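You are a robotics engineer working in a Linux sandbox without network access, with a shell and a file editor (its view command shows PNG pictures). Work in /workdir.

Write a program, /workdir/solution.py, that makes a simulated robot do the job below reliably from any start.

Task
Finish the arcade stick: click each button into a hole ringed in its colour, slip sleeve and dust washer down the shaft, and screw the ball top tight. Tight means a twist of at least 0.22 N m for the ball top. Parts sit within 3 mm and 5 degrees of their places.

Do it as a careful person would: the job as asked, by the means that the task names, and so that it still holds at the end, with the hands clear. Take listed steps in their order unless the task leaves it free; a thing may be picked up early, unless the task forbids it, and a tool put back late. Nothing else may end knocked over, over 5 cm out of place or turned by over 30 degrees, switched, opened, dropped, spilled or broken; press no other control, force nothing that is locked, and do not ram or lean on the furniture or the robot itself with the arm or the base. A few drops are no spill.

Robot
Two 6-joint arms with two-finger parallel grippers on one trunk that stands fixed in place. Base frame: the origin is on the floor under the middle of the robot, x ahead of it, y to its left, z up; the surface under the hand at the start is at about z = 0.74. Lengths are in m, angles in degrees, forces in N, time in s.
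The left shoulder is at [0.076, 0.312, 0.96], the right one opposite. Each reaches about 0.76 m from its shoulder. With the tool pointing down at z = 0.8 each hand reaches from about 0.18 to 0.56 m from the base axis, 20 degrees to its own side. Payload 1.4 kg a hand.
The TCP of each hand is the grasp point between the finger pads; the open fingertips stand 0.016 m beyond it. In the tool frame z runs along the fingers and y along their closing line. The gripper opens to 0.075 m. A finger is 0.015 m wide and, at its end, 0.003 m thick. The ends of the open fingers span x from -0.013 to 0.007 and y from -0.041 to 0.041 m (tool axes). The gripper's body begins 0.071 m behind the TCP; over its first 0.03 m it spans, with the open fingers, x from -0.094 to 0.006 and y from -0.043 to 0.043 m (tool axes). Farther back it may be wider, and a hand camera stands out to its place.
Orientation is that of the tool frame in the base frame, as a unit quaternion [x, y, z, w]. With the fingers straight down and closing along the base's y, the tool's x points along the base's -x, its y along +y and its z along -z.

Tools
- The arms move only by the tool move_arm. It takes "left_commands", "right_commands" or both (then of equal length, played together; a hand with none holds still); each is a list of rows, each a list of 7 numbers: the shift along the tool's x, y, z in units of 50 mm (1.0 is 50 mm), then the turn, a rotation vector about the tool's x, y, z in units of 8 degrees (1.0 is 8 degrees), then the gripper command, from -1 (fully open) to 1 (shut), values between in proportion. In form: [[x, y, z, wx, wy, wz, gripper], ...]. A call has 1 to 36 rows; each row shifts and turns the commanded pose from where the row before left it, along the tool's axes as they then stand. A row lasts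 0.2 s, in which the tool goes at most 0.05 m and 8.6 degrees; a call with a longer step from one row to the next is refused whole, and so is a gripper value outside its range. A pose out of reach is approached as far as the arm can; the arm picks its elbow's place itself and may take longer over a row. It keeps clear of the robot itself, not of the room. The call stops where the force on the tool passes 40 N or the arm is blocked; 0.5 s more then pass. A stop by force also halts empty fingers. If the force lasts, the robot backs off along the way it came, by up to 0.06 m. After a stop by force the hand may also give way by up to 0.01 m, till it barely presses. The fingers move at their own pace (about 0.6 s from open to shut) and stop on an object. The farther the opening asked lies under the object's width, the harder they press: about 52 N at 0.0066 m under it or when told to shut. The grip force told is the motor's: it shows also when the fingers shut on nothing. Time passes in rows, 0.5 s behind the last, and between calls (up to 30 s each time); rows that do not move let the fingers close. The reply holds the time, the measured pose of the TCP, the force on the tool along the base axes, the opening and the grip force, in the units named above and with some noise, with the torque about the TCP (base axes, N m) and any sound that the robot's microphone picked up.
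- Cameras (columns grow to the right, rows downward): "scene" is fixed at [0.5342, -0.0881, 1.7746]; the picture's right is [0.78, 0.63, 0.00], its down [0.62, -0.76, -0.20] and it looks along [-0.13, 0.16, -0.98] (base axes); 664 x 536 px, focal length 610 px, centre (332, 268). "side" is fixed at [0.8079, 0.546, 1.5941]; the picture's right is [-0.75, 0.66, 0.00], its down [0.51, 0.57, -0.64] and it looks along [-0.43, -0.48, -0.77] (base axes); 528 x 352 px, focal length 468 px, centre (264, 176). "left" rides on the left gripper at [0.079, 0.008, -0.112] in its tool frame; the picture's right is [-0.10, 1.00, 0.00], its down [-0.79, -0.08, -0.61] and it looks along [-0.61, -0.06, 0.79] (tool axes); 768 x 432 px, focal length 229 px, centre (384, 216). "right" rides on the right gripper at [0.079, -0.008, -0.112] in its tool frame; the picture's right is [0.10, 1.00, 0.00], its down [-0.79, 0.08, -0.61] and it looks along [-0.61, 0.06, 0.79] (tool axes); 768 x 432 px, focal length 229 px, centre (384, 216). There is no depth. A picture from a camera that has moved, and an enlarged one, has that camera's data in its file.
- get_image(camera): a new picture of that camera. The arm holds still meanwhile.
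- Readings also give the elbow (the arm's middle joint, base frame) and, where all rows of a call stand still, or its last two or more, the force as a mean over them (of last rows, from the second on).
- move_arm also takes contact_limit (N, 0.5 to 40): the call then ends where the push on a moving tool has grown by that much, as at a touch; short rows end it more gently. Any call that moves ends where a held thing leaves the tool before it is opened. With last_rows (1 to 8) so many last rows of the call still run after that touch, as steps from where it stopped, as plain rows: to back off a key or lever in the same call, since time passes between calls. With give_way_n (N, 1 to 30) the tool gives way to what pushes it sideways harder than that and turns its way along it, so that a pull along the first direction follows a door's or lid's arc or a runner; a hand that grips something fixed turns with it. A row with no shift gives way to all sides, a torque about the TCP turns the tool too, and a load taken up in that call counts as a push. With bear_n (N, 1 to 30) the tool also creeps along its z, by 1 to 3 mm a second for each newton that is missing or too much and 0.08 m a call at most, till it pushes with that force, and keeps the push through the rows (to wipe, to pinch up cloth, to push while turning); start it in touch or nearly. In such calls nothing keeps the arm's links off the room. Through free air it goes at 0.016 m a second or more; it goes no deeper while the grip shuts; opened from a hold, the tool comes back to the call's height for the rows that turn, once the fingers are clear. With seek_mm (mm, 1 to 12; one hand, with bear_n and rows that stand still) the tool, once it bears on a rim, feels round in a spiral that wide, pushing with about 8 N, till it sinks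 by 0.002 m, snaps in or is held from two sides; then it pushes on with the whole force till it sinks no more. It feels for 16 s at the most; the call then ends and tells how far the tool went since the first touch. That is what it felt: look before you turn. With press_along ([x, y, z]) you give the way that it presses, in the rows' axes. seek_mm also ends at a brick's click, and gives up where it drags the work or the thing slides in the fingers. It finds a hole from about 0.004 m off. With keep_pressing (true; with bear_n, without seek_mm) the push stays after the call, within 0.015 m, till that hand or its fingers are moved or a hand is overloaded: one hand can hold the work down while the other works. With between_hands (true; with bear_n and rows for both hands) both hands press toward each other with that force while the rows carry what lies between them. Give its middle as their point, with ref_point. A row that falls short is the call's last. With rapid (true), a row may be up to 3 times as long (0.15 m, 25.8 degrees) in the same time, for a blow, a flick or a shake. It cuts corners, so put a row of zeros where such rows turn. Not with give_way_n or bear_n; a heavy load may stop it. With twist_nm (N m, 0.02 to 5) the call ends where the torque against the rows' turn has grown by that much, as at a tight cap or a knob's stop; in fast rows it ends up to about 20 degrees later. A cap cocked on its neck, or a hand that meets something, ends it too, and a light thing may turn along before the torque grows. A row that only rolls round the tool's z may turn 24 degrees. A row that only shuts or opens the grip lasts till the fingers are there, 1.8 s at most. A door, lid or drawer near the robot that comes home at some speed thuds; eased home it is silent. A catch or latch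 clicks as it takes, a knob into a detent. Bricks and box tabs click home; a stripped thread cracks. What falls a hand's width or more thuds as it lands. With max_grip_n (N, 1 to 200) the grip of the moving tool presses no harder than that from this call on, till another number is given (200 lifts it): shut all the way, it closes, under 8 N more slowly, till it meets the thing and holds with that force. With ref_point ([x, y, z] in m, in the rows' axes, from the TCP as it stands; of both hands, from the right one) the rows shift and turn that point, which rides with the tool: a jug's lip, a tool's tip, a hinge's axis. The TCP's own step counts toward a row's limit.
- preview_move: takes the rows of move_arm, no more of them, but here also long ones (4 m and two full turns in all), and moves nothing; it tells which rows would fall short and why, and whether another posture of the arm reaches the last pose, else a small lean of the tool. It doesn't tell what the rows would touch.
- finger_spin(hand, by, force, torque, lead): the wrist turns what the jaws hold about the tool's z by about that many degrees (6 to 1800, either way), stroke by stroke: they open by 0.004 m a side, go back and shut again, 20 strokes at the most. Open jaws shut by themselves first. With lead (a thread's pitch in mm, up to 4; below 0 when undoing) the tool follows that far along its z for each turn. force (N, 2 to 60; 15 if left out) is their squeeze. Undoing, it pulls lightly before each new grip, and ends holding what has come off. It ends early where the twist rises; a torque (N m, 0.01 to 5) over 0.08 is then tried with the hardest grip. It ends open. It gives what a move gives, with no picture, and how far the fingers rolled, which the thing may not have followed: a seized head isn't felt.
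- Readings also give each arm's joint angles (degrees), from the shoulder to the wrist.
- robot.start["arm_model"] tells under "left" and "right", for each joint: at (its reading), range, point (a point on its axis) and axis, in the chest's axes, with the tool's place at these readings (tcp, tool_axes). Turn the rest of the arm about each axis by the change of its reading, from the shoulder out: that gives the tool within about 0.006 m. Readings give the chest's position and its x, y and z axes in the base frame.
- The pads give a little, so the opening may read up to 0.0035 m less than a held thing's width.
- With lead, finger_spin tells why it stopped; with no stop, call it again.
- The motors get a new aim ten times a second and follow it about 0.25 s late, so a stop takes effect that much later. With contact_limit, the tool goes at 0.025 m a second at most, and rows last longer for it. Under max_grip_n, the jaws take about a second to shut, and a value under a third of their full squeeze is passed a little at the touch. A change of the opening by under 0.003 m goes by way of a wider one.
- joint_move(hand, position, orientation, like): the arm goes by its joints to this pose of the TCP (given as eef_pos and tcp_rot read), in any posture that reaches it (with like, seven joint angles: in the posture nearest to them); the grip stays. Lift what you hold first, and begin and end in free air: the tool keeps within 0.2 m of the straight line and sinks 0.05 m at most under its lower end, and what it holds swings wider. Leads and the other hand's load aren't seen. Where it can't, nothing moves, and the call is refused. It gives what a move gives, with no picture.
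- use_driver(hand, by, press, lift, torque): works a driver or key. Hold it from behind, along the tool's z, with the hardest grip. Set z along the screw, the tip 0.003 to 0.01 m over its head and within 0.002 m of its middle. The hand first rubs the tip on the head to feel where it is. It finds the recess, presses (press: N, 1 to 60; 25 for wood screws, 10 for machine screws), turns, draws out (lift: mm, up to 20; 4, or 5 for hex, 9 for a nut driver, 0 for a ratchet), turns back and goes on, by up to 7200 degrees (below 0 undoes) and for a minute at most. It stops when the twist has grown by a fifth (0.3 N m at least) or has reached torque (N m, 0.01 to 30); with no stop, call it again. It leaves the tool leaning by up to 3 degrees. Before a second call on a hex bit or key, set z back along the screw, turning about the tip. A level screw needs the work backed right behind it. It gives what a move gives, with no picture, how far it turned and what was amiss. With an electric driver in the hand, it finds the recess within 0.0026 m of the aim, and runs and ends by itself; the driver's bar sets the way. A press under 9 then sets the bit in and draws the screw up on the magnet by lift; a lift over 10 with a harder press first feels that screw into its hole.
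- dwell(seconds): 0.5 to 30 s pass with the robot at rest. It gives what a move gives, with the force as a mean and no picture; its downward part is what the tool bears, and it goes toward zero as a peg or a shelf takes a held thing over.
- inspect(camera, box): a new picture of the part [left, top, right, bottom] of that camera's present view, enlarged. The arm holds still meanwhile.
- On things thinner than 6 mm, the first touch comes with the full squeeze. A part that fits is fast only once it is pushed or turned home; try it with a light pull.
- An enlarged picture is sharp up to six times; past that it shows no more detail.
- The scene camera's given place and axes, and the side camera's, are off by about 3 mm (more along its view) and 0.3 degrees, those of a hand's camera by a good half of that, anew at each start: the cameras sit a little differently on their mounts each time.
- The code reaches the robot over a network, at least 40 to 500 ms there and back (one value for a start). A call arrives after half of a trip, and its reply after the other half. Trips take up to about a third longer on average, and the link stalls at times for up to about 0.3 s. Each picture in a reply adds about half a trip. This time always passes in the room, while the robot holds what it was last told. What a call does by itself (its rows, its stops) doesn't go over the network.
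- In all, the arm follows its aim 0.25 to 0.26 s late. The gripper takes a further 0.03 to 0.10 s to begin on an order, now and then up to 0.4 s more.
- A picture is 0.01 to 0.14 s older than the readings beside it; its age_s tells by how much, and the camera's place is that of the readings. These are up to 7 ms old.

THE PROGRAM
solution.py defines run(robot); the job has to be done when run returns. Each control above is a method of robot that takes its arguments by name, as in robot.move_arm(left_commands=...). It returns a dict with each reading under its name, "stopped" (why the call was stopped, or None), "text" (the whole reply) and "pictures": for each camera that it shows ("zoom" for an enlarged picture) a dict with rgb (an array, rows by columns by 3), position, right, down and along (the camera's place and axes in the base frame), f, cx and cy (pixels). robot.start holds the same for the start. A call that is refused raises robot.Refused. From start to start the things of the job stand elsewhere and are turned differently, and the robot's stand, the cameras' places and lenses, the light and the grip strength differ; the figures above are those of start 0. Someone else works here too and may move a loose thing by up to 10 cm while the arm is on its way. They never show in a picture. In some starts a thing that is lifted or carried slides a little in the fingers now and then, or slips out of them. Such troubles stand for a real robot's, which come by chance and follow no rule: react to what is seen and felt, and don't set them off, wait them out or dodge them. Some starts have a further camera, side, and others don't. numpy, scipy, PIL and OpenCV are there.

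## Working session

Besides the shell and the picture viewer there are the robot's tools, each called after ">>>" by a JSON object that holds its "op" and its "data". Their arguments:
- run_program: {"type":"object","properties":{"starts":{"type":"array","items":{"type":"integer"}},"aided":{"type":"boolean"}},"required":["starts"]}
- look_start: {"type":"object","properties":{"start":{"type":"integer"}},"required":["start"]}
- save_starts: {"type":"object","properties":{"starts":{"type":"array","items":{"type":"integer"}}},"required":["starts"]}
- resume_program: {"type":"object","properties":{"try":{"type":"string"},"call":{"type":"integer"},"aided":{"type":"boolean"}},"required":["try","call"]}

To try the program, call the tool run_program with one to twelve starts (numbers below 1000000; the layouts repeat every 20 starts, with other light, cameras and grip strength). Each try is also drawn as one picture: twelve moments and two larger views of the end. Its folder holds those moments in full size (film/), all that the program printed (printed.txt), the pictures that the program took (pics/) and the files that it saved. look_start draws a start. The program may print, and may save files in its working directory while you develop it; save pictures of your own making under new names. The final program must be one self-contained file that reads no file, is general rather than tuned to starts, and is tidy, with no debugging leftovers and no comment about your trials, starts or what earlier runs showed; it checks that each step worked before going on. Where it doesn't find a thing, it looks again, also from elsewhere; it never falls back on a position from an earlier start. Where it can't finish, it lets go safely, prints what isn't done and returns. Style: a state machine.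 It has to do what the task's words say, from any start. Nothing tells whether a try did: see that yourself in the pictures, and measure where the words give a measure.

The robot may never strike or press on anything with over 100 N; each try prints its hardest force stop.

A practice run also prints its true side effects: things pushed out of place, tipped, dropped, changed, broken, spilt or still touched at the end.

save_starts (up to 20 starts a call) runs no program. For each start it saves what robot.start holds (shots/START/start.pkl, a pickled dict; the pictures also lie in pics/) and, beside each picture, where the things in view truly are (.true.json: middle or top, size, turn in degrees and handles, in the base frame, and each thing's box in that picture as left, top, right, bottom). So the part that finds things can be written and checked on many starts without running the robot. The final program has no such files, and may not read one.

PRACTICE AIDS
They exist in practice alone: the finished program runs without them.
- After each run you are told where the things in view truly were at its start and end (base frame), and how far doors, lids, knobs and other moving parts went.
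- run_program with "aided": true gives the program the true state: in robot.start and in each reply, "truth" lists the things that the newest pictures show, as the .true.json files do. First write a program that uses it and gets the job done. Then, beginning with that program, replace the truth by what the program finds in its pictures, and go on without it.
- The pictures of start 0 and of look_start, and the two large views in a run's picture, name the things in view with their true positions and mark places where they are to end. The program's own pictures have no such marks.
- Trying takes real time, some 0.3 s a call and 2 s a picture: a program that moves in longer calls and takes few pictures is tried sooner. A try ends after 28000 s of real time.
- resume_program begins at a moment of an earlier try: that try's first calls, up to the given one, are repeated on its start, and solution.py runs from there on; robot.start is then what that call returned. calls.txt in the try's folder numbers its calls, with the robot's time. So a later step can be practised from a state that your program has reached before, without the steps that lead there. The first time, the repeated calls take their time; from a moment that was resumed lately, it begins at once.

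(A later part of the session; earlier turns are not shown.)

```bash
cd /workdir && cat src/b_hand.py
```

```text
# ---------------------------------------------------------------------------------- hands

TIP = np.array([7.0, 0.0, 16.0])
LEAST_BEND = 48


class Trouble(Exception):
    """A step didn't work."""


def tool_rotation(heading, lean):
    """Fingers down with a level closing line, their tips leaning toward the heading."""
    return turn(UP * heading) @ turn([0, -lean, 0]) @ np.diag([-1.0, 1.0, -1.0])


def placed(rotation, tool_point, target):
    """The pose of that rotation which brings a point of the tool to the target."""
    return frame(rotation, target - rotation @ tool_point)


def finger_thickness(z):
    return np.interp(z, (-50, -10, 16), (24, 7.5, 3))


def gripper_points(opening):
    """Points on the skin of the fingers, the gripper's body and its camera, in the tool's frame."""
    points = [(x, y, -71) for x in (6, -44, -94) for y in (-43, 0, 43)]
    points += [(79 + x, y, -100) for x in (-15, 15) for y in (-22, 22)]
    for z in np.linspace(16, -56, 13):
        flank, thick = -4 - 0.78 * (16 - z), finger_thickness(z)
        points += [(x, side * (opening / 2 + y), z) for side in (-1, 1)
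                   for x, y in ((7, 0), (7, thick), (flank / 2, thick / 2 + 2), (flank, 3))]
    return np.array(points, float)


class Hand:
    """One arm with its gripper and camera. Its poses are in the case frame.

    read is what the motors tell and aim what they were told, both in the base frame. The true tool
    lies by offset and tilt from where it is read.
    """

    def __init__(self, robot, side):
        self.robot, self.side, self.sign = robot, side, 1 if side == "left" else -1
        self.base = np.eye(4)
        self.offset, self.tilt = np.zeros(3), np.eye(3)
        self.take(robot.start)
        self.aim = self.read.copy()
        self.order = self.opening
        self.mount = inverse(self.read) @ View(robot.start["pictures"][side]).pose
        self.eye = self.mount.copy()
        self.calibrated = self.located = self.parked = False

        model = robot.start["arm_model"][side]
        chest = frame(np.array(robot.start["chest axes"]).T, 1000 * np.array(robot.start["chest position"]))
        root, shoulder, _, elbow, wrist = apply(chest, 1000 * np.array(model["point"][:5]))
        self.root = np.append(root[:2], shoulder[2])
        self.shoulder_offset = length(shoulder - self.root)
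        self.links = length(elbow - shoulder), length(wrist - elbow)
        self.wrist = apply(inverse(self.read), wrist)

    @property
    def pose(self):
        told = self.base @ self.read
        return frame(self.tilt @ told[:3, :3], told[:3, 3] + self.offset)

    @pose.setter
    def pose(self, seen):
        told = self.base @ self.read
        self.offset, self.tilt = seen[:3, 3] - told[:3, 3], seen[:3, :3] @ told[:3, :3].T

    @property
    def camera(self):
        return self.pose @ self.eye

    def take(self, reply):
        rotation = Rotation.from_quat(reply[self.side + "_tcp_rot"]).as_matrix()
        self.read = frame(rotation, 1000 * np.array(reply[self.side + "_eef_pos"]))
        self.opening = 1000 * reply[self.side + "_grip_width"]
        self.force = np.array(reply[self.side + "_contact_force"])
        self.torque = np.array(reply[self.side + "_torque"])
        self.reply = reply

    def heading(self, point):
        """The direction in which the arm stretches out to a point."""
        x, y, _ = point - apply(self.base, self.root)
        return np.degrees(np.arctan2(y, x))

    def bend(self, pose):
        """The elbow's bend at a tool pose. A nearly straight arm can't hold still."""
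        x, y, z = apply(pose, self.wrist) - apply(self.base, self.root)
        upper, lower = self.links
        cosine = ((np.hypot(x, y) - self.shoulder_offset) ** 2 + z * z - upper ** 2 - lower ** 2) / (2 * upper * lower)
        return np.degrees(np.arccos(np.clip(cosine, -1, 1)))

    def rows_to(self, aim, pace, pivot=(0, 0, 0)):
        """Rows that carry a point of the tool straight to where it is at the new aim."""
        start, way = self.aim, apply(aim, pivot) - apply(self.aim, pivot)
        swing = turn_vector(aim[:3, :3] @ start[:3, :3].T)
        count = int(max(length(way) / pace, length(swing) / 8)) + 1
        rows = []
        for share in np.arange(1, count + 1) / count:
            pose = placed(turn(swing * share) @ start[:3, :3], pivot, apply(start, pivot) + way * share)
            step, self.aim = inverse(self.aim) @ pose, pose
            rows += self.still_rows(1)
            rows[-1][:6] = (*(step[:3, 3] / 50).tolist(), *(turn_vector(step[:3, :3]) / 8).tolist())
        return rows

    def still_rows(self, count, opening=None):
        if opening is not None:
            self.order = opening
        return [[0.0] * 6 + [float(np.clip(1 - self.order / 37.5, -1, 1))] for _ in range(count)]

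    def play(self, rows, **options):
        """Runs rows and tells whether all were carried out. If not, the aim is taken from the readings."""
        self.parked, self.heard = False, ""
        for first in range(0, len(rows), 36):
            self.take(self.robot.move_arm(**{self.side + "_commands": rows[first:first + 36]}, **options))
            self.heard += " ".join(line for line in self.reply["text"].splitlines() if line.startswith("heard"))
            if self.reply["stopped"] or "out of reach" in self.reply["text"]:
                self.aim = self.read.copy()
                return False
        return True

    def aim_for(self, pose):
        return inverse(self.base) @ frame(self.tilt.T @ pose[:3, :3], pose[:3, 3] - self.offset)

    def lag(self):
        """How far the tool is from its aim, in the case's axes."""
        return self.base[:3, :3] @ (self.read - self.aim)[:3, 3]

    def go(self, *poses, opening=None, pace=35, pivot=(0, 0, 0), **options):
        self.still_rows(0, opening)
        return self.play([row for pose in poses for row in self.rows_to(self.aim_for(pose), pace, pivot)], **options)

    def push(self, *offsets, pace=10):
        """Shifts the aim to each of the offsets from where it is now."""
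        aims = [shift(self.base[:3, :3].T @ offset) @ self.aim for offset in offsets]
        return self.play([row for aim in aims for row in self.rows_to(aim, pace)])

    def stir(self, radius):
        """Circles outward and back in, so that a part that is pressed on a rim finds its way in."""
        return self.push(*(np.tile(circle(6), (5, 1)) * radius * np.sin(np.linspace(0.3, np.pi, 30))[:, None]))

    def twist(self, degrees, tool_point):
        """Turns the aim about the upright through a point of the tool and waits for the arm."""
        aim = turn_about(apply(self.aim, tool_point), UP * degrees) @ self.aim
        return self.play(self.rows_to(aim, 10, tool_point) + self.still_rows(2))

    def nudge(self, goal, tool_point, gain=0.9):
        """Adds what is missing to the goal to the aim, which overcomes the joints' friction step by step."""
        to_base = self.base[:3, :3].T
        swing = turn_vector(goal[:3, :3] @ self.pose[:3, :3].T)
        miss = apply(goal, tool_point) - apply(self.pose, tool_point)
        aim = turn_about(apply(self.aim, tool_point), to_base @ swing * gain * (length(swing) > 0.8)) @ self.aim
        return self.play(self.rows_to(shift(to_base @ miss * gain) @ aim, 6, tool_point))

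    def grip(self, opening, **options):
        self.play(self.still_rows(1, opening), **options)

    def picture(self, point=None, radius=None):
        """The camera's picture, or an enlarged one of what lies within a radius of a point of the tool's frame."""
        if point is None:
            view = View(self.robot.get_image(camera=self.side)["pictures"][self.side])
            self.wide = view.focal, view.centre, view.size
        else:
            view = zoomed(self.robot, self.side, *self.wide, apply(inverse(self.eye), point), radius)
        self.read = view.pose @ inverse(self.mount)
        view.hidden = self.covers(self.opening)
        return view

    def covers(self, opening):
        """A test of which points of the camera's frame lie behind the fingers or the gripper's body."""
        eye = self.eye.copy()

        def hidden(points):
            sight = points @ eye[:3, :3].T
            share = (TIP[0] - eye[0, 3]) / np.minimum(sight[:, 0], -1e-6)
            _, y, z = (eye[:3, 3] + sight * share[:, None]).T
            out = np.abs(y) - opening / 2
            finger = (z < TIP[2] + 1.5) & (out > -0.4 - 0.1 * np.maximum(8 - z, 0)) & (out < finger_thickness(z) + 1.5)
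            return (share < 1) & (finger | (z < -60))
        return hidden

    def calibrate(self):
        """Measures where the camera sits against the fingertips, which have to be over a bright ground."""
        self.picture()
        to_camera, sightings = inverse(self.mount), []
        for opening in (75, 20):
            self.grip(opening)
            view = self.picture(TIP, 45)
            for side in (-1, 1):
                tip = TIP + (0, side * (self.opening / 2 + 1.7), 0)
                sightings.append((view, tip, find_fingertip(view, apply(to_camera, tip))))
        if any(pixel is None for _, _, pixel in sightings):
            return False
        result = least_squares(lambda offset: np.concatenate(
            [view.project(apply(to_camera, tip + offset)) - pixel for view, tip, pixel in sightings]), np.zeros(3))
        self.calibrated = np.abs(result.fun).max() < 1.8 and length(result.x) < 9
        if self.calibrated:
            self.eye = shift(-result.x) @ self.mount
        return self.calibrated


def zoomed(robot, camera, focal, centre, size, point, radius):
    """An enlarged picture of what lies within a radius of a point of the camera's frame."""
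    half = size * np.clip(radius * focal / point[2] / size[1], 1 / 12, 1 / 2)
    pixel = np.clip(centre + focal * point[:2] / point[2], half, size - half)
    box = [int(round(value)) for value in (*(pixel - half), *(pixel + half))]
    return View(robot.inspect(camera=camera, box=box)["pictures"]["zoom"])


def find_fingertip(view, expected):
    """The pixel of the end of the dark finger that rises into the picture near an expected point."""
    scale = view.focal / expected[2]
    corner = np.maximum(view.project(expected) - 9 * scale, 0).astype(int)
    (left, top), (right, bottom) = corner, (corner + 18 * scale).astype(int)
    patch = cv2.GaussianBlur(view.rgb[top:bottom, left:right, 0], (0, 0), 1)
    patch = np.clip(cv2.resize(patch, None, fx=4, fy=4, interpolation=cv2.INTER_CUBIC), 0, 255).astype(np.uint8)
    _, dark = cv2.threshold(patch, 0, 1, cv2.THRESH_BINARY_INV + cv2.THRESH_OTSU)
    count, labels = cv2.connectedComponents(dark)
    along_bottom = np.bincount(labels[-1], minlength=count)[1:]
    if not along_bottom.any():
        return None
    rows, columns = np.nonzero(labels == along_bottom.argmax() + 1)
    end = rows < rows.min() + 4 * 1.2 * scale
    return corner + np.array([columns[end].mean() + 0.5, rows.min()]) / 4 if rows.min() > 0 else None
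```

```bash
cd /workdir && cat src/c_job.py
```

```text
# ---------------------------------------------------------------------------------- the job

@dataclass(eq=False)
class Part:
    """A loose part and its pose in the case frame."""
    kind: Kind
    pose: np.ndarray

    @property
    def centre(self):
        return apply(self.pose, middle(self.kind))

    @property
    def grip_point(self):
        return apply(self.pose, UP * self.kind.grip_z)


@dataclass(eq=False)
class Seat:
    """Where a part goes. Its foot is lined up at the height gate, within tolerance, and let go at release."""
    kind: Kind
    point: np.ndarray
    gate: float
    release: float
    tolerance: float
    hole: Hole = None


BUTTON_SEATS = [Seat(BUTTONS[hole.colour], hole.centre, 3, -11, 1.1, hole) for hole in HOLES]
SHAFT_SEATS = [Seat(SLEEVE, SHAFT, SHAFT_TOP + 2.5, 13, 0.8),
               Seat(WASHER, SHAFT, SLEEVE.height + 2.5, 8, 0.8),
               Seat(BALL, SHAFT, SHAFT_TOP + 2.5, SHAFT_TOP - 3.5, 0.7)]
TIGHTENING_TORQUE = 0.36
SETBACKS_PER_SEAT = 5


def pad_point(kind):
    return np.array([1.0, 0.0, kind.pad_z])


def box_distance(points, centre, half):
    out = np.abs(points - centre) - half
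    return np.linalg.norm(np.maximum(out, 0), axis=1) + np.minimum(out.max(1), 0)


def post_distance(points, centre, radius, half_height):
    flat = np.column_stack([np.linalg.norm((points - centre)[:, :2], axis=1), points[:, 2] - centre[2]])
    return box_distance(flat, 0, np.array([radius, half_height]))


class Job:
    """The state machine. Each state is a method that returns the next state or raises Trouble."""

    def __init__(self, robot):
        self.robot = robot
        self.hands = [Hand(robot, side) for side in ("left", "right")]
        self.todo = BUTTON_SEATS + SHAFT_SEATS
        self.filled, self.loose, self.misses = [], [], []
        self.setbacks = Counter()
        found = find_case(View(robot.start["pictures"]["scene"]), [])
        self.case = found[0] if found else np.eye(4)
        self.hand = self.part = self.seat = self.held = None
        self.lean = self.swing = self.friction = 0.0
        self.tries = 0

    def work(self, state):
        while state:
            try:
                state = state()
            except (Trouble, self.robot.Refused) as trouble:
                print(f"Setback in {state.__name__}: {trouble}")
                self.setbacks[self.seat] += 1
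                state = self.report if state == self.finish else self.finish if state == self.retreat else self.retreat

    # ------------------------------------------------------------------ seeing

    def look(self, slack_mm=3.0, slack_deg=1.0):
        """Takes a picture with the working hand and corrects its pose by the rings, where they show."""
        hand = self.hand
        view = hand.picture()
        fingers = view.hidden
        if self.held is not None:
            kind, pose = self.seat.kind, inverse(hand.eye) @ self.held
            view.hidden = lambda points: fingers(points) | behind_part(points, np.zeros(3), kind, pose, 1.5)
        fit = fit_panel(view, inverse(hand.camera), self.filled, inverse(hand.eye)[:3, 3], slack_mm, slack_deg)
        view.hidden = fingers
        hand.located = fit is not None
        if fit:
            hand.pose = inverse(hand.eye @ fit.pose)
        return view

    def locate(self):
        """Finds the hand's pose at a place from which the rings have to show."""
        for slack_mm, slack_deg in ((3, 1), (10, 2)):
            self.look(slack_mm, slack_deg)
            if self.hand.located:
                return
        raise Trouble("the rings aren't where they were")

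    def see_part(self, slack_mm):
        """Corrects the pose of the part that is to be picked up. Tells whether it is there."""
        hand, part = self.hand, self.part
        view = hand.picture(apply(inverse(hand.pose), part.centre), 22 + slack_mm)
        fit = fit_part(view, part.kind, inverse(hand.camera) @ part.pose, slack_mm, 2)
        if fit:
            part.pose = hand.camera @ fit.pose
        return fit is not None

    def see_held(self):
        """Measures how the part sits in the fingers."""
        hand, kind = self.hand, self.seat.kind
        if hand.opening < kind.width - 6:
            self.held = None
            raise Trouble(f"the {kind.name} has slipped out of the fingers")
        view = hand.picture(apply(self.held, middle(kind)), 25)
        best = None
        for slack_mm, slack_deg in ((3, 3), (8, 15)):
            fit = fit_part(view, kind, inverse(hand.eye) @ self.held, slack_mm, 0.01 if kind is BALL else slack_deg)
            if fit and (not best or fit.share > best.share):
                best = fit
            if best and best.share > 0.75:
                break
        if not best:
            raise Trouble(f"the {kind.name} can't be made out in the fingers")
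        self.held = hand.eye @ best.pose

    def see_placed(self, height):
        """The height of the part's foot on its seat's axis, near an expected one, or None if it isn't there."""
        hand, kind, point = self.hand, self.seat.kind, self.seat.point
        guess = shift(point + UP * height)
        view = hand.picture(apply(inverse(hand.pose) @ guess, middle(kind)), 28)
        fingers, to_case = view.hidden, hand.camera
        view.hidden = lambda points: fingers(points) | (apply(to_case, points)[:, 2] < -0.5)
        fit = fit_part(view, kind, inverse(to_case) @ guess, 4, 0.01 if kind is BALL else 2)
        if not fit:
            return None
        rise = middle(kind) if not self.seat.hole else UP * kind.grip_z
        eye, sight = to_case[:3, 3], apply(to_case @ fit.pose, rise) - to_case[:3, 3]
        nearest = eye + sight * ((point - eye)[:2] @ sight[:2]) / (sight[:2] @ sight[:2]) - point
        return nearest[2] - rise[2] if length(nearest[:2]) < 2.5 else None

    def collect(self, views):
        """Adds the likeliest sightings of the parts that are still wanted to the loose ones."""
        for kind in (*BUTTONS.values(), WASHER, BALL, SLEEVE):
            wanted = sum(seat.kind is kind for seat in self.todo) - sum(part.kind is kind for part in self.loose)
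            sightings = [(score - 0.2 * sum(length(point - miss) < 15 for miss in self.misses), point)
                         for view, case in views if wanted for score, point in find_loose(view, case, kind, self.filled)]
            for score, point in sorted(sightings, key=lambda sighting: -sighting[0]):
                part = Part(kind, shift(point))
                apart = all(length(part.centre - other.centre) > 0.6 * other.kind.width for other in self.loose)
                if kind is SLEEVE and ground(point) == 0:
                    continue
                if wanted and apart and score > 0.25:
                    self.loose.append(part)
                    wanted -= 1

    # ------------------------------------------------------------------ moving

    def beside_board(self, hand, x, y, z, lean):
        """A pose beyond the hand's own end of the board, with x and z in the base frame."""
        return hand.base @ frame(tool_rotation(0, lean), (x, self.case[1, 3] + hand.sign * y, z))

    def park(self, hand):
        if not hand.parked:
            goal = self.beside_board(hand, 255, 390, 960, 5)
            hand.parked = hand.go(shift(UP * max(goal[2, 3] - 55 - hand.pose[2, 3], 0)) @ hand.pose, goal)

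    def posts(self):
        """What stands up from the panel and the board: centre, radius and half height of each."""
        posts = [(SHAFT, 7, SHAFT_TOP)] + [(hole.centre, hole.radius, 8) for hole in self.filled]
        return posts + [(part.centre, part.kind.width / 2, part.kind.height / 2 + 2)
                        for part in self.loose if part is not self.part]

    def travel(self, goal, opening=None):
        """Goes up, across and down, just high enough for the fingers and their load to pass over everything."""
        hand = self.hand
        way = np.linspace(hand.pose[:3, 3], goal[:3, 3], 25)
        tops = [centre[2] + half for centre, radius, half in self.posts()
                if np.linalg.norm((way - centre)[:, :2], axis=1).min() < radius + 45]
        below = 18 if self.held is None else length(self.held[:3, 3]) + 3
        height = max(tops + [4]) + 11 + below
        above = [shift(UP * max(height - pose[2, 3], 0)) @ pose for pose in (hand.pose, goal)]
        arrived = hand.go(*above, goal, opening=opening, pace=35 if self.held is None else 25)
        if self.held is not None and hand.opening < self.seat.kind.width - 6:
            self.held = None
            raise Trouble(f"the {self.seat.kind.name} has slipped out of the fingers")
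        if not arrived or length(hand.lag()) > 12:
            raise Trouble("the hand didn't get through")

    def take_up(self, hand):
        """Makes a hand the working one: the other is parked, its camera measured and its pose found."""
        for other in self.hands:
            if other is not hand:
                self.park(other)
        fresh = hand.parked or hand is not self.hand
        self.hand = hand
        for place in ((300, 370, 880), (250, 390, 860), (330, 350, 910)):
            if not hand.calibrated:
                hand.go(self.beside_board(hand, *place, 5))
                hand.calibrate()
        if not hand.calibrated:
            raise Trouble(f"the {hand.side} fingertips can't be made out")
        for x, y, z in ((-50, 110, 110), (-70, 70, 140), (-20, 150, 130)) if fresh else ():
            point = np.array([x, y * hand.sign - 40, z], float)
            self.travel(frame(tool_rotation(hand.heading(point), 20), point))
            self.look(8, 3)
            if hand.located:
                return
        if fresh:
            raise Trouble("the rings can't be made out")

    def clearance(self, pose, opening):
        """How far the gripper stays from the case, the shaft and the other parts."""
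        points = apply(pose, gripper_points(opening))
        distances = [box_distance(points, UP * -30, np.append(CASE_HALF, 30))]
        return min(distance.min() for distance in distances + [post_distance(points, *post) for post in self.posts()])

    def grasp_pose(self, swing):
        rotation = tool_rotation(self.hand.heading(self.part.centre) + swing, self.lean)
        return placed(rotation, pad_point(self.part.kind), self.part.grip_point)

    def best_swing(self):
        """The turn of the hand about the upright that leaves the most room round the part."""
        kind = self.part.kind

        def cost(swing):
            pose = self.grasp_pose(swing)
            room = self.clearance(pose, kind.width + 2 * kind.gap)
            return max(6 - room, 0) + abs(swing) / 40 + max(LEAST_BEND - self.hand.bend(shift(UP * 30) @ pose), 0)
        return min(range(-90, 91, 10), key=cost)

    @staticmethod
    def least_lean(hand, part, seat):
        """The least lean of the fingers with which the arm reaches both the part and its seat."""
        places = [(part.grip_point + UP * 30, 0), (seat.point + UP * (seat.gate + seat.kind.grip_z + 12), 0)]
        if seat.kind is BALL:
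            places += [(seat.point + UP * 45, swing) for swing in (-45, 45)]
        for lean in range(10, 47):
            if all(hand.bend(placed(tool_rotation(hand.heading(point) + swing, lean), pad_point(seat.kind), point))
                   >= LEAST_BEND - max(lean - 30, 0) for point, swing in places):
                return lean
        return 90

    def held_pose(self, foot):
        """The tool's pose that has the held part upright with its foot at a point."""
        rotation = tool_rotation(self.hand.heading(foot), self.lean)
        axis = rotation @ self.held[:3, 2]
        rotation = turn(unit(np.cross(axis, UP)) * angle_between(axis, UP)) @ rotation
        return placed(rotation, self.held[:3, 3], foot)

    def steer(self, height, gain=0.9):
        """Moves the held part's foot toward a height over its seat."""
        self.hand.nudge(self.held_pose(self.seat.point + UP * height), self.held[:3, 3], gain)

    def foot(self):
        """Where the held part's foot is, from its seat."""
        return (self.hand.pose @ self.held)[:3, 3] - self.seat.point

    def round_ball(self, height, *swings):
        """Poses of the tool, at these turns about the shaft, with the pads at the middle of the ball."""
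        return [placed(tool_rotation(self.hand.heading(SHAFT) + swing, self.lean), pad_point(BALL),
                       SHAFT + UP * (height + BALL.grip_z)) for swing in swings]

    def stroke(self, height, start, end, **options):
        swings = np.linspace(start, end, int(abs(end - start) / 31) + 2)[1:]
        return self.hand.go(*self.round_ball(height, *swings), pace=10, pivot=pad_point(BALL), **options)

    def done(self):
        self.todo.remove(self.seat)
        if self.seat.hole:
            self.filled.append(self.seat.hole)
        return self.plan

    # ------------------------------------------------------------------ states

    def survey(self):
        """Finds the case and the loose parts from above, with the hands out of the way."""
        for hand in self.hands:
            self.park(hand)
        self.loose = []
        for camera in [name for name in ("scene", "side") if name in self.robot.start["pictures"]]:
            view = View(self.robot.get_image(camera=camera)["pictures"][camera])
            found = find_case(view, self.filled)
            if not found:
                continue
            if not self.loose:
                self.case = found[0]
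                for hand in self.hands:
                    hand.base = inverse(self.case)
            tiles = [zoomed(self.robot, camera, view.focal, view.centre, view.size, apply(found[1], (0, y, BOARD_Z)), 170)
                     for y in (-225, 0, 225)]
            self.collect([(tile, found[1]) for tile in tiles])
            if len(self.loose) == len(self.todo):
                break
        return self.plan

    def plan(self):
        """Chooses the next seat, the part for it and the hand. The buttons come first, in any order."""
        seats = [seat for seat in self.todo if seat.hole and self.setbacks[seat] < SETBACKS_PER_SEAT]
        seats = seats or [seat for seat in self.todo if not seat.hole][:1]
        if not seats or self.setbacks[seats[0]] >= SETBACKS_PER_SEAT:
            return self.finish
        efforts, ways = np.full((len(seats), len(self.loose)), 1e6), {}
        for row, seat in enumerate(seats):
            for column, part in enumerate(self.loose):
                for hand in self.hands if part.kind is seat.kind else ():
                    lean = self.least_lean(hand, part, seat)
                    effort = lean ** 2 + 150 * (part.centre[1] * hand.sign < 0) + length(part.centre - seat.point) ** 2 / 1000
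                    if lean < 90 and effort < efforts[row, column]:
                        efforts[row, column], ways[row, column] = effort, (hand, part, seat, lean)
        choices = [ways[pair] for pair in zip(*linear_sum_assignment(efforts)) if pair in ways]
        if not choices:
            self.seat = seats[0]
            raise Trouble(f"no {self.seat.kind.name} is in sight and in reach")
        hand, self.part, self.seat, self.lean = min(
            choices, key=lambda way: (self.setbacks[way[2]], way[0] is not self.hand, way[1].centre[0]))
        self.tries = 0
        self.take_up(hand)
        return self.approach

    def approach(self):
        part, kind = self.part, self.part.kind
        self.swing = self.best_swing()
        for room in (110, 30) if ground(part.centre) == TABLE_Z else (30,):
            hover = shift(UP * (kind.height - kind.grip_z + room)) @ self.grasp_pose(self.swing)
            self.travel(hover, kind.width + 2 * kind.gap)
            if not self.see_part(14):
                self.misses.append(part.pose[:3, 3])
                raise Trouble(f"the {kind.name} isn't where it was seen")
        return self.grasp

    def grasp(self):
        hand, part, kind = self.hand, self.part, self.part.kind
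        pad = pad_point(kind)
        stages = [(0, 1.3 if kind is WASHER else 2.5)]
        if not self.seat.hole:
            stages.insert(0, (kind.height - kind.grip_z + 9, 6))
        for height, tolerance in stages:
            for step in range(6):
                hand.nudge(shift(UP * height) @ self.grasp_pose(self.swing), pad, 0.9 if step else 1.0)
                if not self.see_part(4):
                    raise Trouble(f"the {kind.name} isn't where it was seen")
                miss = apply(hand.pose, pad) - part.grip_point - UP * height
                if length(miss[:2]) < 2.4 and abs(miss[2]) < tolerance:
                    break
            else:
                if length(miss) > tolerance + 2.5:
                    raise Trouble(f"the fingers don't get round the {kind.name}")
        hand.grip(0, max_grip_n=200)
        if abs(hand.opening - kind.width + 1) > 3:
            raise Trouble(f"the grip missed the {kind.name}")
        self.held = inverse(hand.pose) @ shift(part.pose[:3, 3])
        self.held[1, 3] -= apply(self.held, UP * kind.grip_z)[1]
        self.loose.remove(part)
        return self.carry

    def carry(self):
        self.travel(self.held_pose(self.seat.point + UP * (14 if self.seat.hole else SHAFT_TOP + 12)))
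        self.see_held()
        return self.line_up

    def line_up(self):
        seat, checked = self.seat, False
        for step in range(16):
            self.locate()
            tolerance = seat.tolerance + 0.05 * step
            if not checked and length(self.foot()[:2]) < tolerance and abs(self.foot()[2] - seat.gate) < 2.5:
                self.see_held()
                checked = True
            foot = self.foot()
            if length(foot[:2]) < tolerance and abs(foot[2] - seat.gate) < 2.5:
                return self.insert
            self.steer(seat.gate + (8 if length(foot[:2]) > 3.5 else 0.3 * max(foot[2] - seat.gate - 10, 0)))
        raise Trouble("the hand doesn't settle over the seat")

    def insert(self):
        hand, seat, stirred = self.hand, self.seat, False
        for step in range(8):
            height = self.foot()[2]
            if height < seat.release + 2.5:
                return self.press if seat.hole else self.screw if seat.kind is BALL else self.let_down
            if hand.lag()[2] < 6:
                self.steer(max(height - (10 if step else 7.5), seat.release), 1.0)
            elif not stirred:
                stirred = hand.stir(3.5)
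            else:
                break
            self.locate()
        self.tries += 1
        if self.tries > 3:
            raise Trouble(f"the {seat.kind.name} doesn't go on")
        hand.go(self.held_pose(seat.point + UP * (seat.gate + 10)), pace=8)
        self.see_held()
        return self.line_up

    def let_down(self):
        """Lets the sleeve or the washer slide the rest of the way and checks that it lies on the panel."""
        hand, kind = self.hand, self.seat.kind
        hand.grip(kind.width + 10)
        self.held = None
        hand.push(UP * 30, pace=15)
        self.locate()
        height = self.see_placed(0)
        if height is None or height > 2.5:
            raise Trouble(f"the {kind.name} isn't down on the panel")
        return self.done()

    def press(self):
        """Lets the button drop into its hole and clicks it home with the shut fingertips."""
        hand, seat = self.hand, self.seat
        hand.grip(seat.kind.width + 5)
        self.held = None
        rotation, tip = hand.pose[:3, :3], TIP - (1.5, 0, 0)

        def tip_at(height):
            return placed(rotation, tip, seat.point + UP * height)
        hand.go(tip_at(26), pace=12)
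        hand.grip(0)
        self.locate()
        hand.nudge(tip_at(12), tip, 1.0)
        for depth in (20, 10, 10):
            hand.push(-UP * depth, pace=4)
            clicked = "snap" in hand.heard
            if clicked:
                break
        hand.go(tip_at(30), opening=45, pace=15)
        self.locate()
        height = self.see_placed(SEATED_Z)
        if height is None or height > SEATED_Z + (2.5 if clicked else 0.7):
            raise Trouble(f"the {seat.kind.name} hasn't clicked in")
        return self.done()

    def screw(self):
        """Runs the ball down its thread, stroke by stroke, till the twist rises."""
        hand, height, torques = self.hand, SHAFT_TOP - 3, []
        reach = max(swing for swing in range(30, 91, 5) if swing == 30 or min(
            hand.bend(pose) for pose in self.round_ball(height, -swing, swing)) >= LEAST_BEND - 3)
        self.stroke(height - 3, 0, reach, max_grip_n=15)
        for count in range(int(12 * 180 / reach)):
            free = self.stroke(height - 4, reach, -reach, twist_nm=0.2)
            torques += [hand.torque[2]] * free
            hand.grip(BALL.width + 11)
            self.held = None
            self.locate()
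            if not free or count % 3 == 0:
                height = self.see_placed(height - 0.5)
                if height is None:
                    raise Trouble("the ball top isn't on the shaft")
            if not free and height < SHOULDER_TOP + 1.5:
                self.friction = max(np.median(torques or [0.15]), 0)
                return self.tighten
            self.stroke(height - 2, -reach if free else 0, reach)
            hand.grip(0)
        raise Trouble("the ball top doesn't run down its thread")

    def tighten(self):
        """Turns the ball on in small steps till the wrist bears the torque, over and above its own friction."""
        hand = self.hand
        for _ in range(3):
            self.stroke(SHOULDER_TOP - 2, 0, 30)
            hand.grip(0, max_grip_n=200)
            torques = [0.0]
            while len(torques) < 20 and np.mean(torques[-2:]) < TIGHTENING_TORQUE:
                hand.twist(-3, pad_point(BALL))
                torques.append(hand.torque[2] - self.friction)
            hand.grip(BALL.width + 14)
            self.locate()
            if np.mean(torques[-2:]) >= TIGHTENING_TORQUE and self.see_placed(SHOULDER_TOP) is not None:
                return self.done()
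        raise Trouble("the ball top doesn't get tight")

    def retreat(self):
        """Puts a held part back where it came from and lifts the hand clear, to begin that step anew."""
        hand = self.hand
        if hand and not hand.parked:
            if self.held is not None:
                hand.push(UP * 20)
                self.travel(self.held_pose(self.part.pose[:3, 3] - UP * 2))
                self.held = None
            hand.grip(min(hand.opening + 12, 75))
            hand.go(shift(UP * max(100 - hand.pose[2, 3], 0)) @ hand.pose, pace=20)
        return self.survey

    def finish(self):
        for hand in self.hands:
            if not hand.parked:
                hand.grip(min(hand.opening + 12, 75))
                self.park(hand)
        return self.report

    def report(self):
        print("Not done: " + ", ".join(seat.kind.name for seat in self.todo) if self.todo else "The arcade stick is finished.")


def run(robot):
    job = Job(robot)
    job.work(job.survey)
```

```bash
cd /workdir && cat src/z_dev.py src/x1.py src/x2.py src/x3.py lg.py t24.py; ls runs; ls
```

```text
# ======================= DEV HARNESS (not part of the final program) =======================
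import pickle as _pk, time as _tm, traceback as _tb, os as _os
np.set_printoptions(suppress=True, linewidth=200, precision=2)
_LOG = []
_N = [0]
def _f(v): return '(' + ' '.join('%.1f' % x for x in v) + ')'
class _Rob:
    def __init__(s, r): s._r = r; s.start = r.start; s.Refused = r.Refused
    def __getattr__(s, name):
        fn = getattr(s._r, name)
        def call(**k):
            _N[0] += 1
            r = fn(**k)
            for p in (r.get('pictures') or {}).values(): p['n'] = _N[0]; p['cam'] = k.get('camera')
            return r
        return call
_vi = View.__init__
def _vinit(s, p):
    _vi(s, p); s.n = p.get('n'); s.cam = p.get('cam'); s.meta = {k: v for k, v in p.items() if k != 'rgb'}
View.__init__ = _vinit
_JOB = [None]
def _ctx():
    j = _JOB[0]; h = j and j.hand
    return dict(eye=h and h.eye.copy(), opening=h and h.opening, held=j and j.held, pose=h and h.pose, filled=[i for i, x in enumerate(HOLES) if j and any(x is y for y in j.filled)])
_fp = fit_part
def fit_part(view, kind, guess, *a, **k):
    r = _fp(view, kind, guess, *a, **k); c = _ctx()
    _LOG.append(dict(t='part', n=view.n, cam=view.cam, meta=view.meta, kind=kind.name, guess=guess, a=a, k=k, r=r and tuple(r), **c))
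    if view.cam in ('left', 'right') and not _QUIET[0]:
        print('    #%s fit %s' % (view.n, kind.name), r and '%.2f tool%s ax%s moved%s' % (r.share, _f(apply(c['eye'] @ r.pose, UP * kind.grip_z)), _f((c['eye'] @ r.pose)[:2, 2] * 57.3), _f(c['eye'][:3, :3] @ (apply(r.pose, middle(kind)) - apply(guess, middle(kind))))))
    return r
_QUIET = [False]
_fpan = fit_panel
def fit_panel(view, guess, filled, pivot, *a, **k):
    r = _fpan(view, guess, filled, pivot, *a, **k); c = _ctx()
    _LOG.append(dict(t='panel', n=view.n, cam=view.cam, meta=view.meta, guess=guess, pivot=pivot, a=a, r=r and tuple(r), **c))
    j = _JOB[0]; ft = ''
    if r and j.held is not None: ft = ' FOOT' + _f((inverse(r.pose) @ inverse(c['eye']) @ j.held)[:3, 3] - j.seat.point) + _f((inverse(r.pose) @ inverse(c['eye']) @ j.held)[:2, 2] * 57.3)
    print('    #%s pnp' % view.n, r and '%d %.2f jump%s %.1f%s' % (r.count, r.share, _f(apply(inverse(r.pose), pivot) - apply(inverse(guess), pivot)), length(turn_vector(r.pose[:3, :3] @ guess[:3, :3].T)), ft))
    return r
_tk = Hand.take
def _take(s, r):
    _tk(s, r)
    if hasattr(s, 'aim'):
        extra = [l for l in r['text'].split('\n') if not l.startswith(('left_', 'right_', 'chest', 'time')) and 'allow a turn' not in l and l and 'of its own' not in l]
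        q = r[s.side + '_joint angles']
        print('  #%d %.0fs %s at%s lag%s %.1f F%s Tz %.2f w %.1f elb %.0f' % (_N[0], r['time'], s.side[0], _f(s.pose[:3, 3]), _f(s.lag()), length(turn_vector(s.read[:3, :3] @ s.aim[:3, :3].T)), _f(s.force), s.torque[2], s.opening, q[3]), r['stopped'] or '', extra or '')
Hand.take = _take
_cal = Hand.calibrate
def _calibrate(s):
    r = _cal(s); print('    calib', s.side, r, _f((s.mount - s.eye)[:3, 3])); return r
Hand.calibrate = _calibrate
_sp = Job.see_placed
def _see_placed(s, h):
    r = _sp(s, h); print('    placed', h, '->', r); return r
Job.see_placed = _see_placed
_KINDS = {k.name: k for k in [*BUTTONS.values(), SLEEVE, WASHER, BALL]}
_CONST = [*_KINDS.values(), *HOLES, *BUTTON_SEATS, *SHAFT_SEATS]
class _P(_pk.Pickler):
    def persistent_id(s, o):
        if isinstance(o, _Rob): return ('robot',)
        if isinstance(o, (tuple, Seat)):
            for i, c in enumerate(_CONST):
                if o is c: return ('const', i)
        if isinstance(o, type) and o.__name__ in ('Job', 'Hand', 'Part', 'Grasp', 'Seat'): return ('cls', o.__name__)
        if isinstance(o, View): return ('none',)
def _snap(job, name):
    _os.makedirs('snap', exist_ok=True)
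    for h in job.hands: h.reply = {k: v for k, v in h.reply.items() if k != 'pictures'}
    with open('snap/%04d.pkl' % _N[0], 'wb') as f: _P(f).dump((job, name))
def _load(path, rob):
    class U(_pk.Unpickler):
        def persistent_load(s, p): return rob if p[0] == 'robot' else _CONST[p[1]] if p[0] == 'const' else globals()[p[1]] if p[0] == 'cls' else None
    return U(open(path, 'rb')).load()
def _wrap(name):
    fn = getattr(Job, name)
    def st(s):
        _JOB[0] = s
        try: _snap(s, name)
        except Exception as e: print('snap failed', e)
        print('== #%d %s' % (_N[0], name), s.seat and s.seat.kind.name, s.hand and s.hand.side, s.seat and _f(s.seat.point[:2]), 'lean', s.lean, 'swing', s.swing, 'tries', s.tries)
        r = fn(s)
        if name in ('survey', 'search'): print('    case', s.case is not None and _f(s.case[:3, 3]), [(p.kind.name[:5], _f(p.pose[:3, 3]), round(angle_between(p.pose[:3, 2], UP))) for p in s.loose])
        return r
    st.__name__ = name
    setattr(Job, name, st)
_FIRST = Job.survey.__code__.co_firstlineno
for _name, _fn in list(vars(Job).items()):
    if hasattr(_fn, '__code__') and _fn.__code__.co_firstlineno >= _FIRST and _fn.__code__.co_argcount == 1: _wrap(_name)
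_run = run
def run(robot):
    rob = _Rob(robot); t0 = _tm.time()
    try:
        if DEV.get('resume'):
            _N[0] = DEV['resume'][1]
            job, name = _load('/workdir/runs/%s/snap/%04d.pkl' % DEV['resume'], rob); _JOB[0] = job
            state = getattr(job, DEV.get('state', name))
            if 'hook' in DEV: state = DEV['hook'](job) or state
            if hasattr(job, 'work'): job.work(state)
            else:
                while state: state = state()
        else:
            if 'init' in DEV:
                ini = Job.__init__
                def init(s, r): ini(s, r); DEV['init'](s)
                Job.__init__ = init
            _run(rob)
    except Exception: print(_tb.format_exc())
    finally:
        _pk.dump(_LOG, open('log.pkl', 'wb')); print('END calls', _N[0], 'wall %.0f' % (_tm.time() - t0)); print('\n' * 3000)
DEV = {}
def _i(job): job.todo = list(SHAFT_SEATS)
DEV['init'] = _i
DEV['resume']=('008_start3',150)
def _hook(job):
    h=job.hand; r=job.robot; _N[0]=250
    for g in job.hands: g.pose=g.base@g.read@g.fix
    h.take(r.start); h.aim=h.read.copy(); h.order=45; job.held=None
    pad=np.array([1.0,0,9.0])
    job.look()
    def at(swing,dz=0): return placed(tool_rotation(h.heading(SHAFT)+swing,10),pad,SHAFT+UP*(25+15.5+dz))
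    def yaw(m): return np.degrees(np.arctan2(-m[1,0],-m[0,0]))
    h.go(at(20,-2)); job.look(); h.go(at(20,-2))
    for rep in range(2):
        h.play(h.still_rows(1,0),max_grip_n=200)
        job.look()
        for i in range(16):
            rows=h.rows_to(turn_about(apply(h.aim,pad),-UP*1.5)@h.aim,10,pad)+h.still_rows(3)
            h.play(rows)
            print('   aim %.1f read %.1f'%(yaw(h.aim),yaw(h.read)), h.reply.get('left_mean torque'), h.torque)
            if i%3==2: job.look(); print('   true %.1f'%yaw(h.pose))
            if h.torque[2]>(0.5,0.95)[rep]: break
        job.look(); print('   true %.1f'%yaw(h.pose))
        h.grip(45)
        job.look(); print('   true %.1f'%yaw(h.pose))
    print(h.reply['text'])
    return lambda: None
DEV['hook']=_hook
def _i(job): job.todo = list(SHAFT_SEATS[:2])
DEV['init'] = _i
_ins = Job.insert
def _insert(s):
    if s.seat.kind is not WASHER: return _ins(s)
    h = s.hand
    def steer(off, z, gain=0.9): h.nudge(s.held_pose(SHAFT + (off[0], off[1], z)), s.held[:3, 3], gain)
    for off in ((1.2, 0), (-1.2, 0), (0, 1.2), (0, -1.2)):
        for method in 'AB':
            s.locate()
            for k in range(5):
                steer(off, 28); s.locate()
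                if length(s.foot()[:2] - off) < 0.6 and s.foot()[2] < 30: break
            if method == 'A':
                h.push(UP * (h.lag()[2] - (s.foot()[2] - 25) - 5.5)); s.locate(); f0 = s.foot(); res = 'direct' if f0[2] < 23.8 else None
                for r0, r1 in ((1.5, 3), (3, 5)):
                    if res: break
                    h.push(*(np.tile(circle(6), (5, 1)) * np.linspace(r0, r1, 30)[:, None]), np.zeros(3)); s.locate()
                    if s.foot()[2] < 23.5: res = r1
            else:
                f0 = s.foot(); down = h.pose[:3, :3].T @ -UP
                h.play(h.still_rows(2), bear_n=2, seek_mm=3, press_along=down.tolist()); h.aim = h.read.copy(); s.locate()
                res = s.foot()[2] < 23.5
            print('RESULT', method, off, _f(f0), '->', _f(s.foot()), res)
            h.go(s.held_pose(SHAFT + UP * 38), pace=8); s.see_held()
    return s.finish
_insert.__name__ = 'insert'
Job.insert = _insert
import pickle,sys,glob,json,numpy as np,cv2
from PIL import Image
np.set_printoptions(suppress=True,precision=2,linewidth=200)
exec(''.join(open(f'/workdir/src/{f}').read() for f in ('a_vision.py','b_hand.py')))
from mont import mont
KINDS={k.name:k for k in [*BUTTONS.values(),SLEEVE,WASHER,BALL]}
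_idx={}
def picfile(run,meta):
    if run not in _idx:
        _idx[run]=[(f,json.load(open(f))) for f in sorted(glob.glob(f'/workdir/runs/{run}/pics/*.json')) if 'true' not in f]
    for f,j in _idx[run]:
        if np.allclose(j['position'],meta['position'],atol=1e-6) and abs(j['f']-meta['f'])<1e-3 and abs(j['cx']-meta['cx'])<1e-3 and abs(j['cy']-meta['cy'])<1e-3 and np.allclose(j['along'],meta['along'],atol=1e-6): return f[:-5]+'.png'
class _H: pass
def getview(run,e):
    m=dict(e['meta']); f=picfile(run,m)
    if f is None: return None
    m['rgb']=np.array(Image.open(f).convert('RGB')); v=View(m); v.file=f
    if e['cam'] in('left','right'):
        h=_H(); h.eye=e['eye']; v.hidden=Hand.covers(h,e['opening'])
    return v
def log(run): return pickle.load(open(f'/workdir/runs/{run}/log.pkl','rb'))
def draw(im,v,pose,kind,col):
    p,_=silhouette(kind.shape,inverse(pose)[:3,3],96); p=apply(pose,p); p=p[v.shows(p)]
    for q in v.project(p): cv2.circle(im,(int(q[0]*16-8),int(q[1]*16-8)),14,col,-1,cv2.LINE_AA,4)
def tile(v,e,res=None,mask=False,txt=''):
    im=v.rgb.astype(np.uint8).copy(); k=KINDS[e['kind']]
    if mask: im=np.ascontiguousarray(np.repeat((v.mask(k.colour)*200).astype(np.uint8)[...,None],3,2))
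    draw(im,v,e['guess'],k,(0,200,255))
    if res is not None: draw(im,v,res[0],k,(255,0,255))
    cv2.putText(im,'#%s %s %s'%(e['n'],res is not None and '%.2f'%res[2],txt),(130,25),0,0.8,(255,255,0),2)
    return im[:,124:-124]
def ptile(v,e,pose=None,model=None,scale=2):
    if pose is None: pose=e['r'][0] if e['r'] else e['guess']
    filled=[HOLES[i] for i in e['filled']]
    im=cv2.resize(v.rgb.astype(np.uint8),None,fx=scale,fy=scale,interpolation=cv2.INTER_CUBIC)
    p,n,w=visible_edges(v,pose,model or panel_model(filled)); px=v.project(apply(pose,p)); off,found=v.edges(px,n,w,1.5)
    for q,o,f in zip(px,off,found):
        cv2.circle(im,(int(q[0]*16*scale-8),int(q[1]*16*scale-8)),20,(0,255,0) if f and abs(o)<0.8 else (255,0,255) if f else (255,60,0),-1,cv2.LINE_AA,4)
    return im
from lg import *
import time,collections,multiprocessing as mp
cv2.setNumThreads(1)
runs=sys.argv[1:]
def one(job):
    run,e=job
    v=getview(run,e); k=KINDS[e['kind']]
    to=e['pose']@e['eye']; gz=(to@e['guess'])[2,3]; placed_=k.name.endswith('button') and abs(gz+20)<1e-3
    if placed_:
        f=v.hidden; v.hidden=lambda p: f(p)|(apply(to,p)[:,2]<-0.5)
    t=time.time(); r=fit_part(v,k,e['guess'],*e['a']); t=time.time()-t
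    d=None
    if r and e['r']: d=e['eye'][:3,:3]@(apply(r.pose,middle(k))-apply(e['r'][0],middle(k)))
    return run,e['n'],k.name+('*' if placed_ else '+' if e['held'] is not None else ''),r and tuple(r),e['r'] and e['r'][2],d,t,r and colour_share(v,k,r.pose)
if __name__=='__main__':
    jobs=[(run,e) for run in runs for e in log(run) if e['t']=='part']
    res=mp.Pool(2).map(one,jobs,8); pickle.dump(res,open('t24.pkl','wb'))
    by=collections.defaultdict(list)
    for r in res: by[r[2]].append(r)
    for k,rs in sorted(by.items()):
        sh=[r[3][2] for r in rs if r[3]]; cs=[r[7] for r in rs if r[3]]
        print(k,len(rs),'share',np.percentile(sh,[0,10,50]),'col',np.percentile(cs,[0,10,50]),'t %.2f'%np.mean([r[6] for r in rs]),'fail',[(r[0][-2:],r[1]) for r in rs if not r[3]],'diff',[(r[0][-2:],r[1],r[5].round(1).tolist(),round(r[3][2],2),round(r[4],2)) for r in rs if r[5] is not None and np.linalg.norm(r[5])>1.2])
002_start2
003_start2
004_start8
005_start6
006_start8
007_start8
008_start3
009_start3
010_start3
011_start3
012_start20
012_start21
012_start22
012_start23
013_start22
013_start25
013_start29
013_start35
__pycache__
dv.py
exp0.py
geo0.py
lg.py
lib0.py
mk.sh
mont.py
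pics
runs
shots
solution.py
sor0.py
src
src_bak1
start0
t1.py
t10.py
t11.py
t12.py
t2.py
t20.py
t21.py
t22.py
t23.py
t24.pkl
t24.py
t25.py
t26.py
t3.py
t4.py
t5.py
t6.py
t7.py
t8.py
t9.py
v.png
v_walls.png
vis0.py
```

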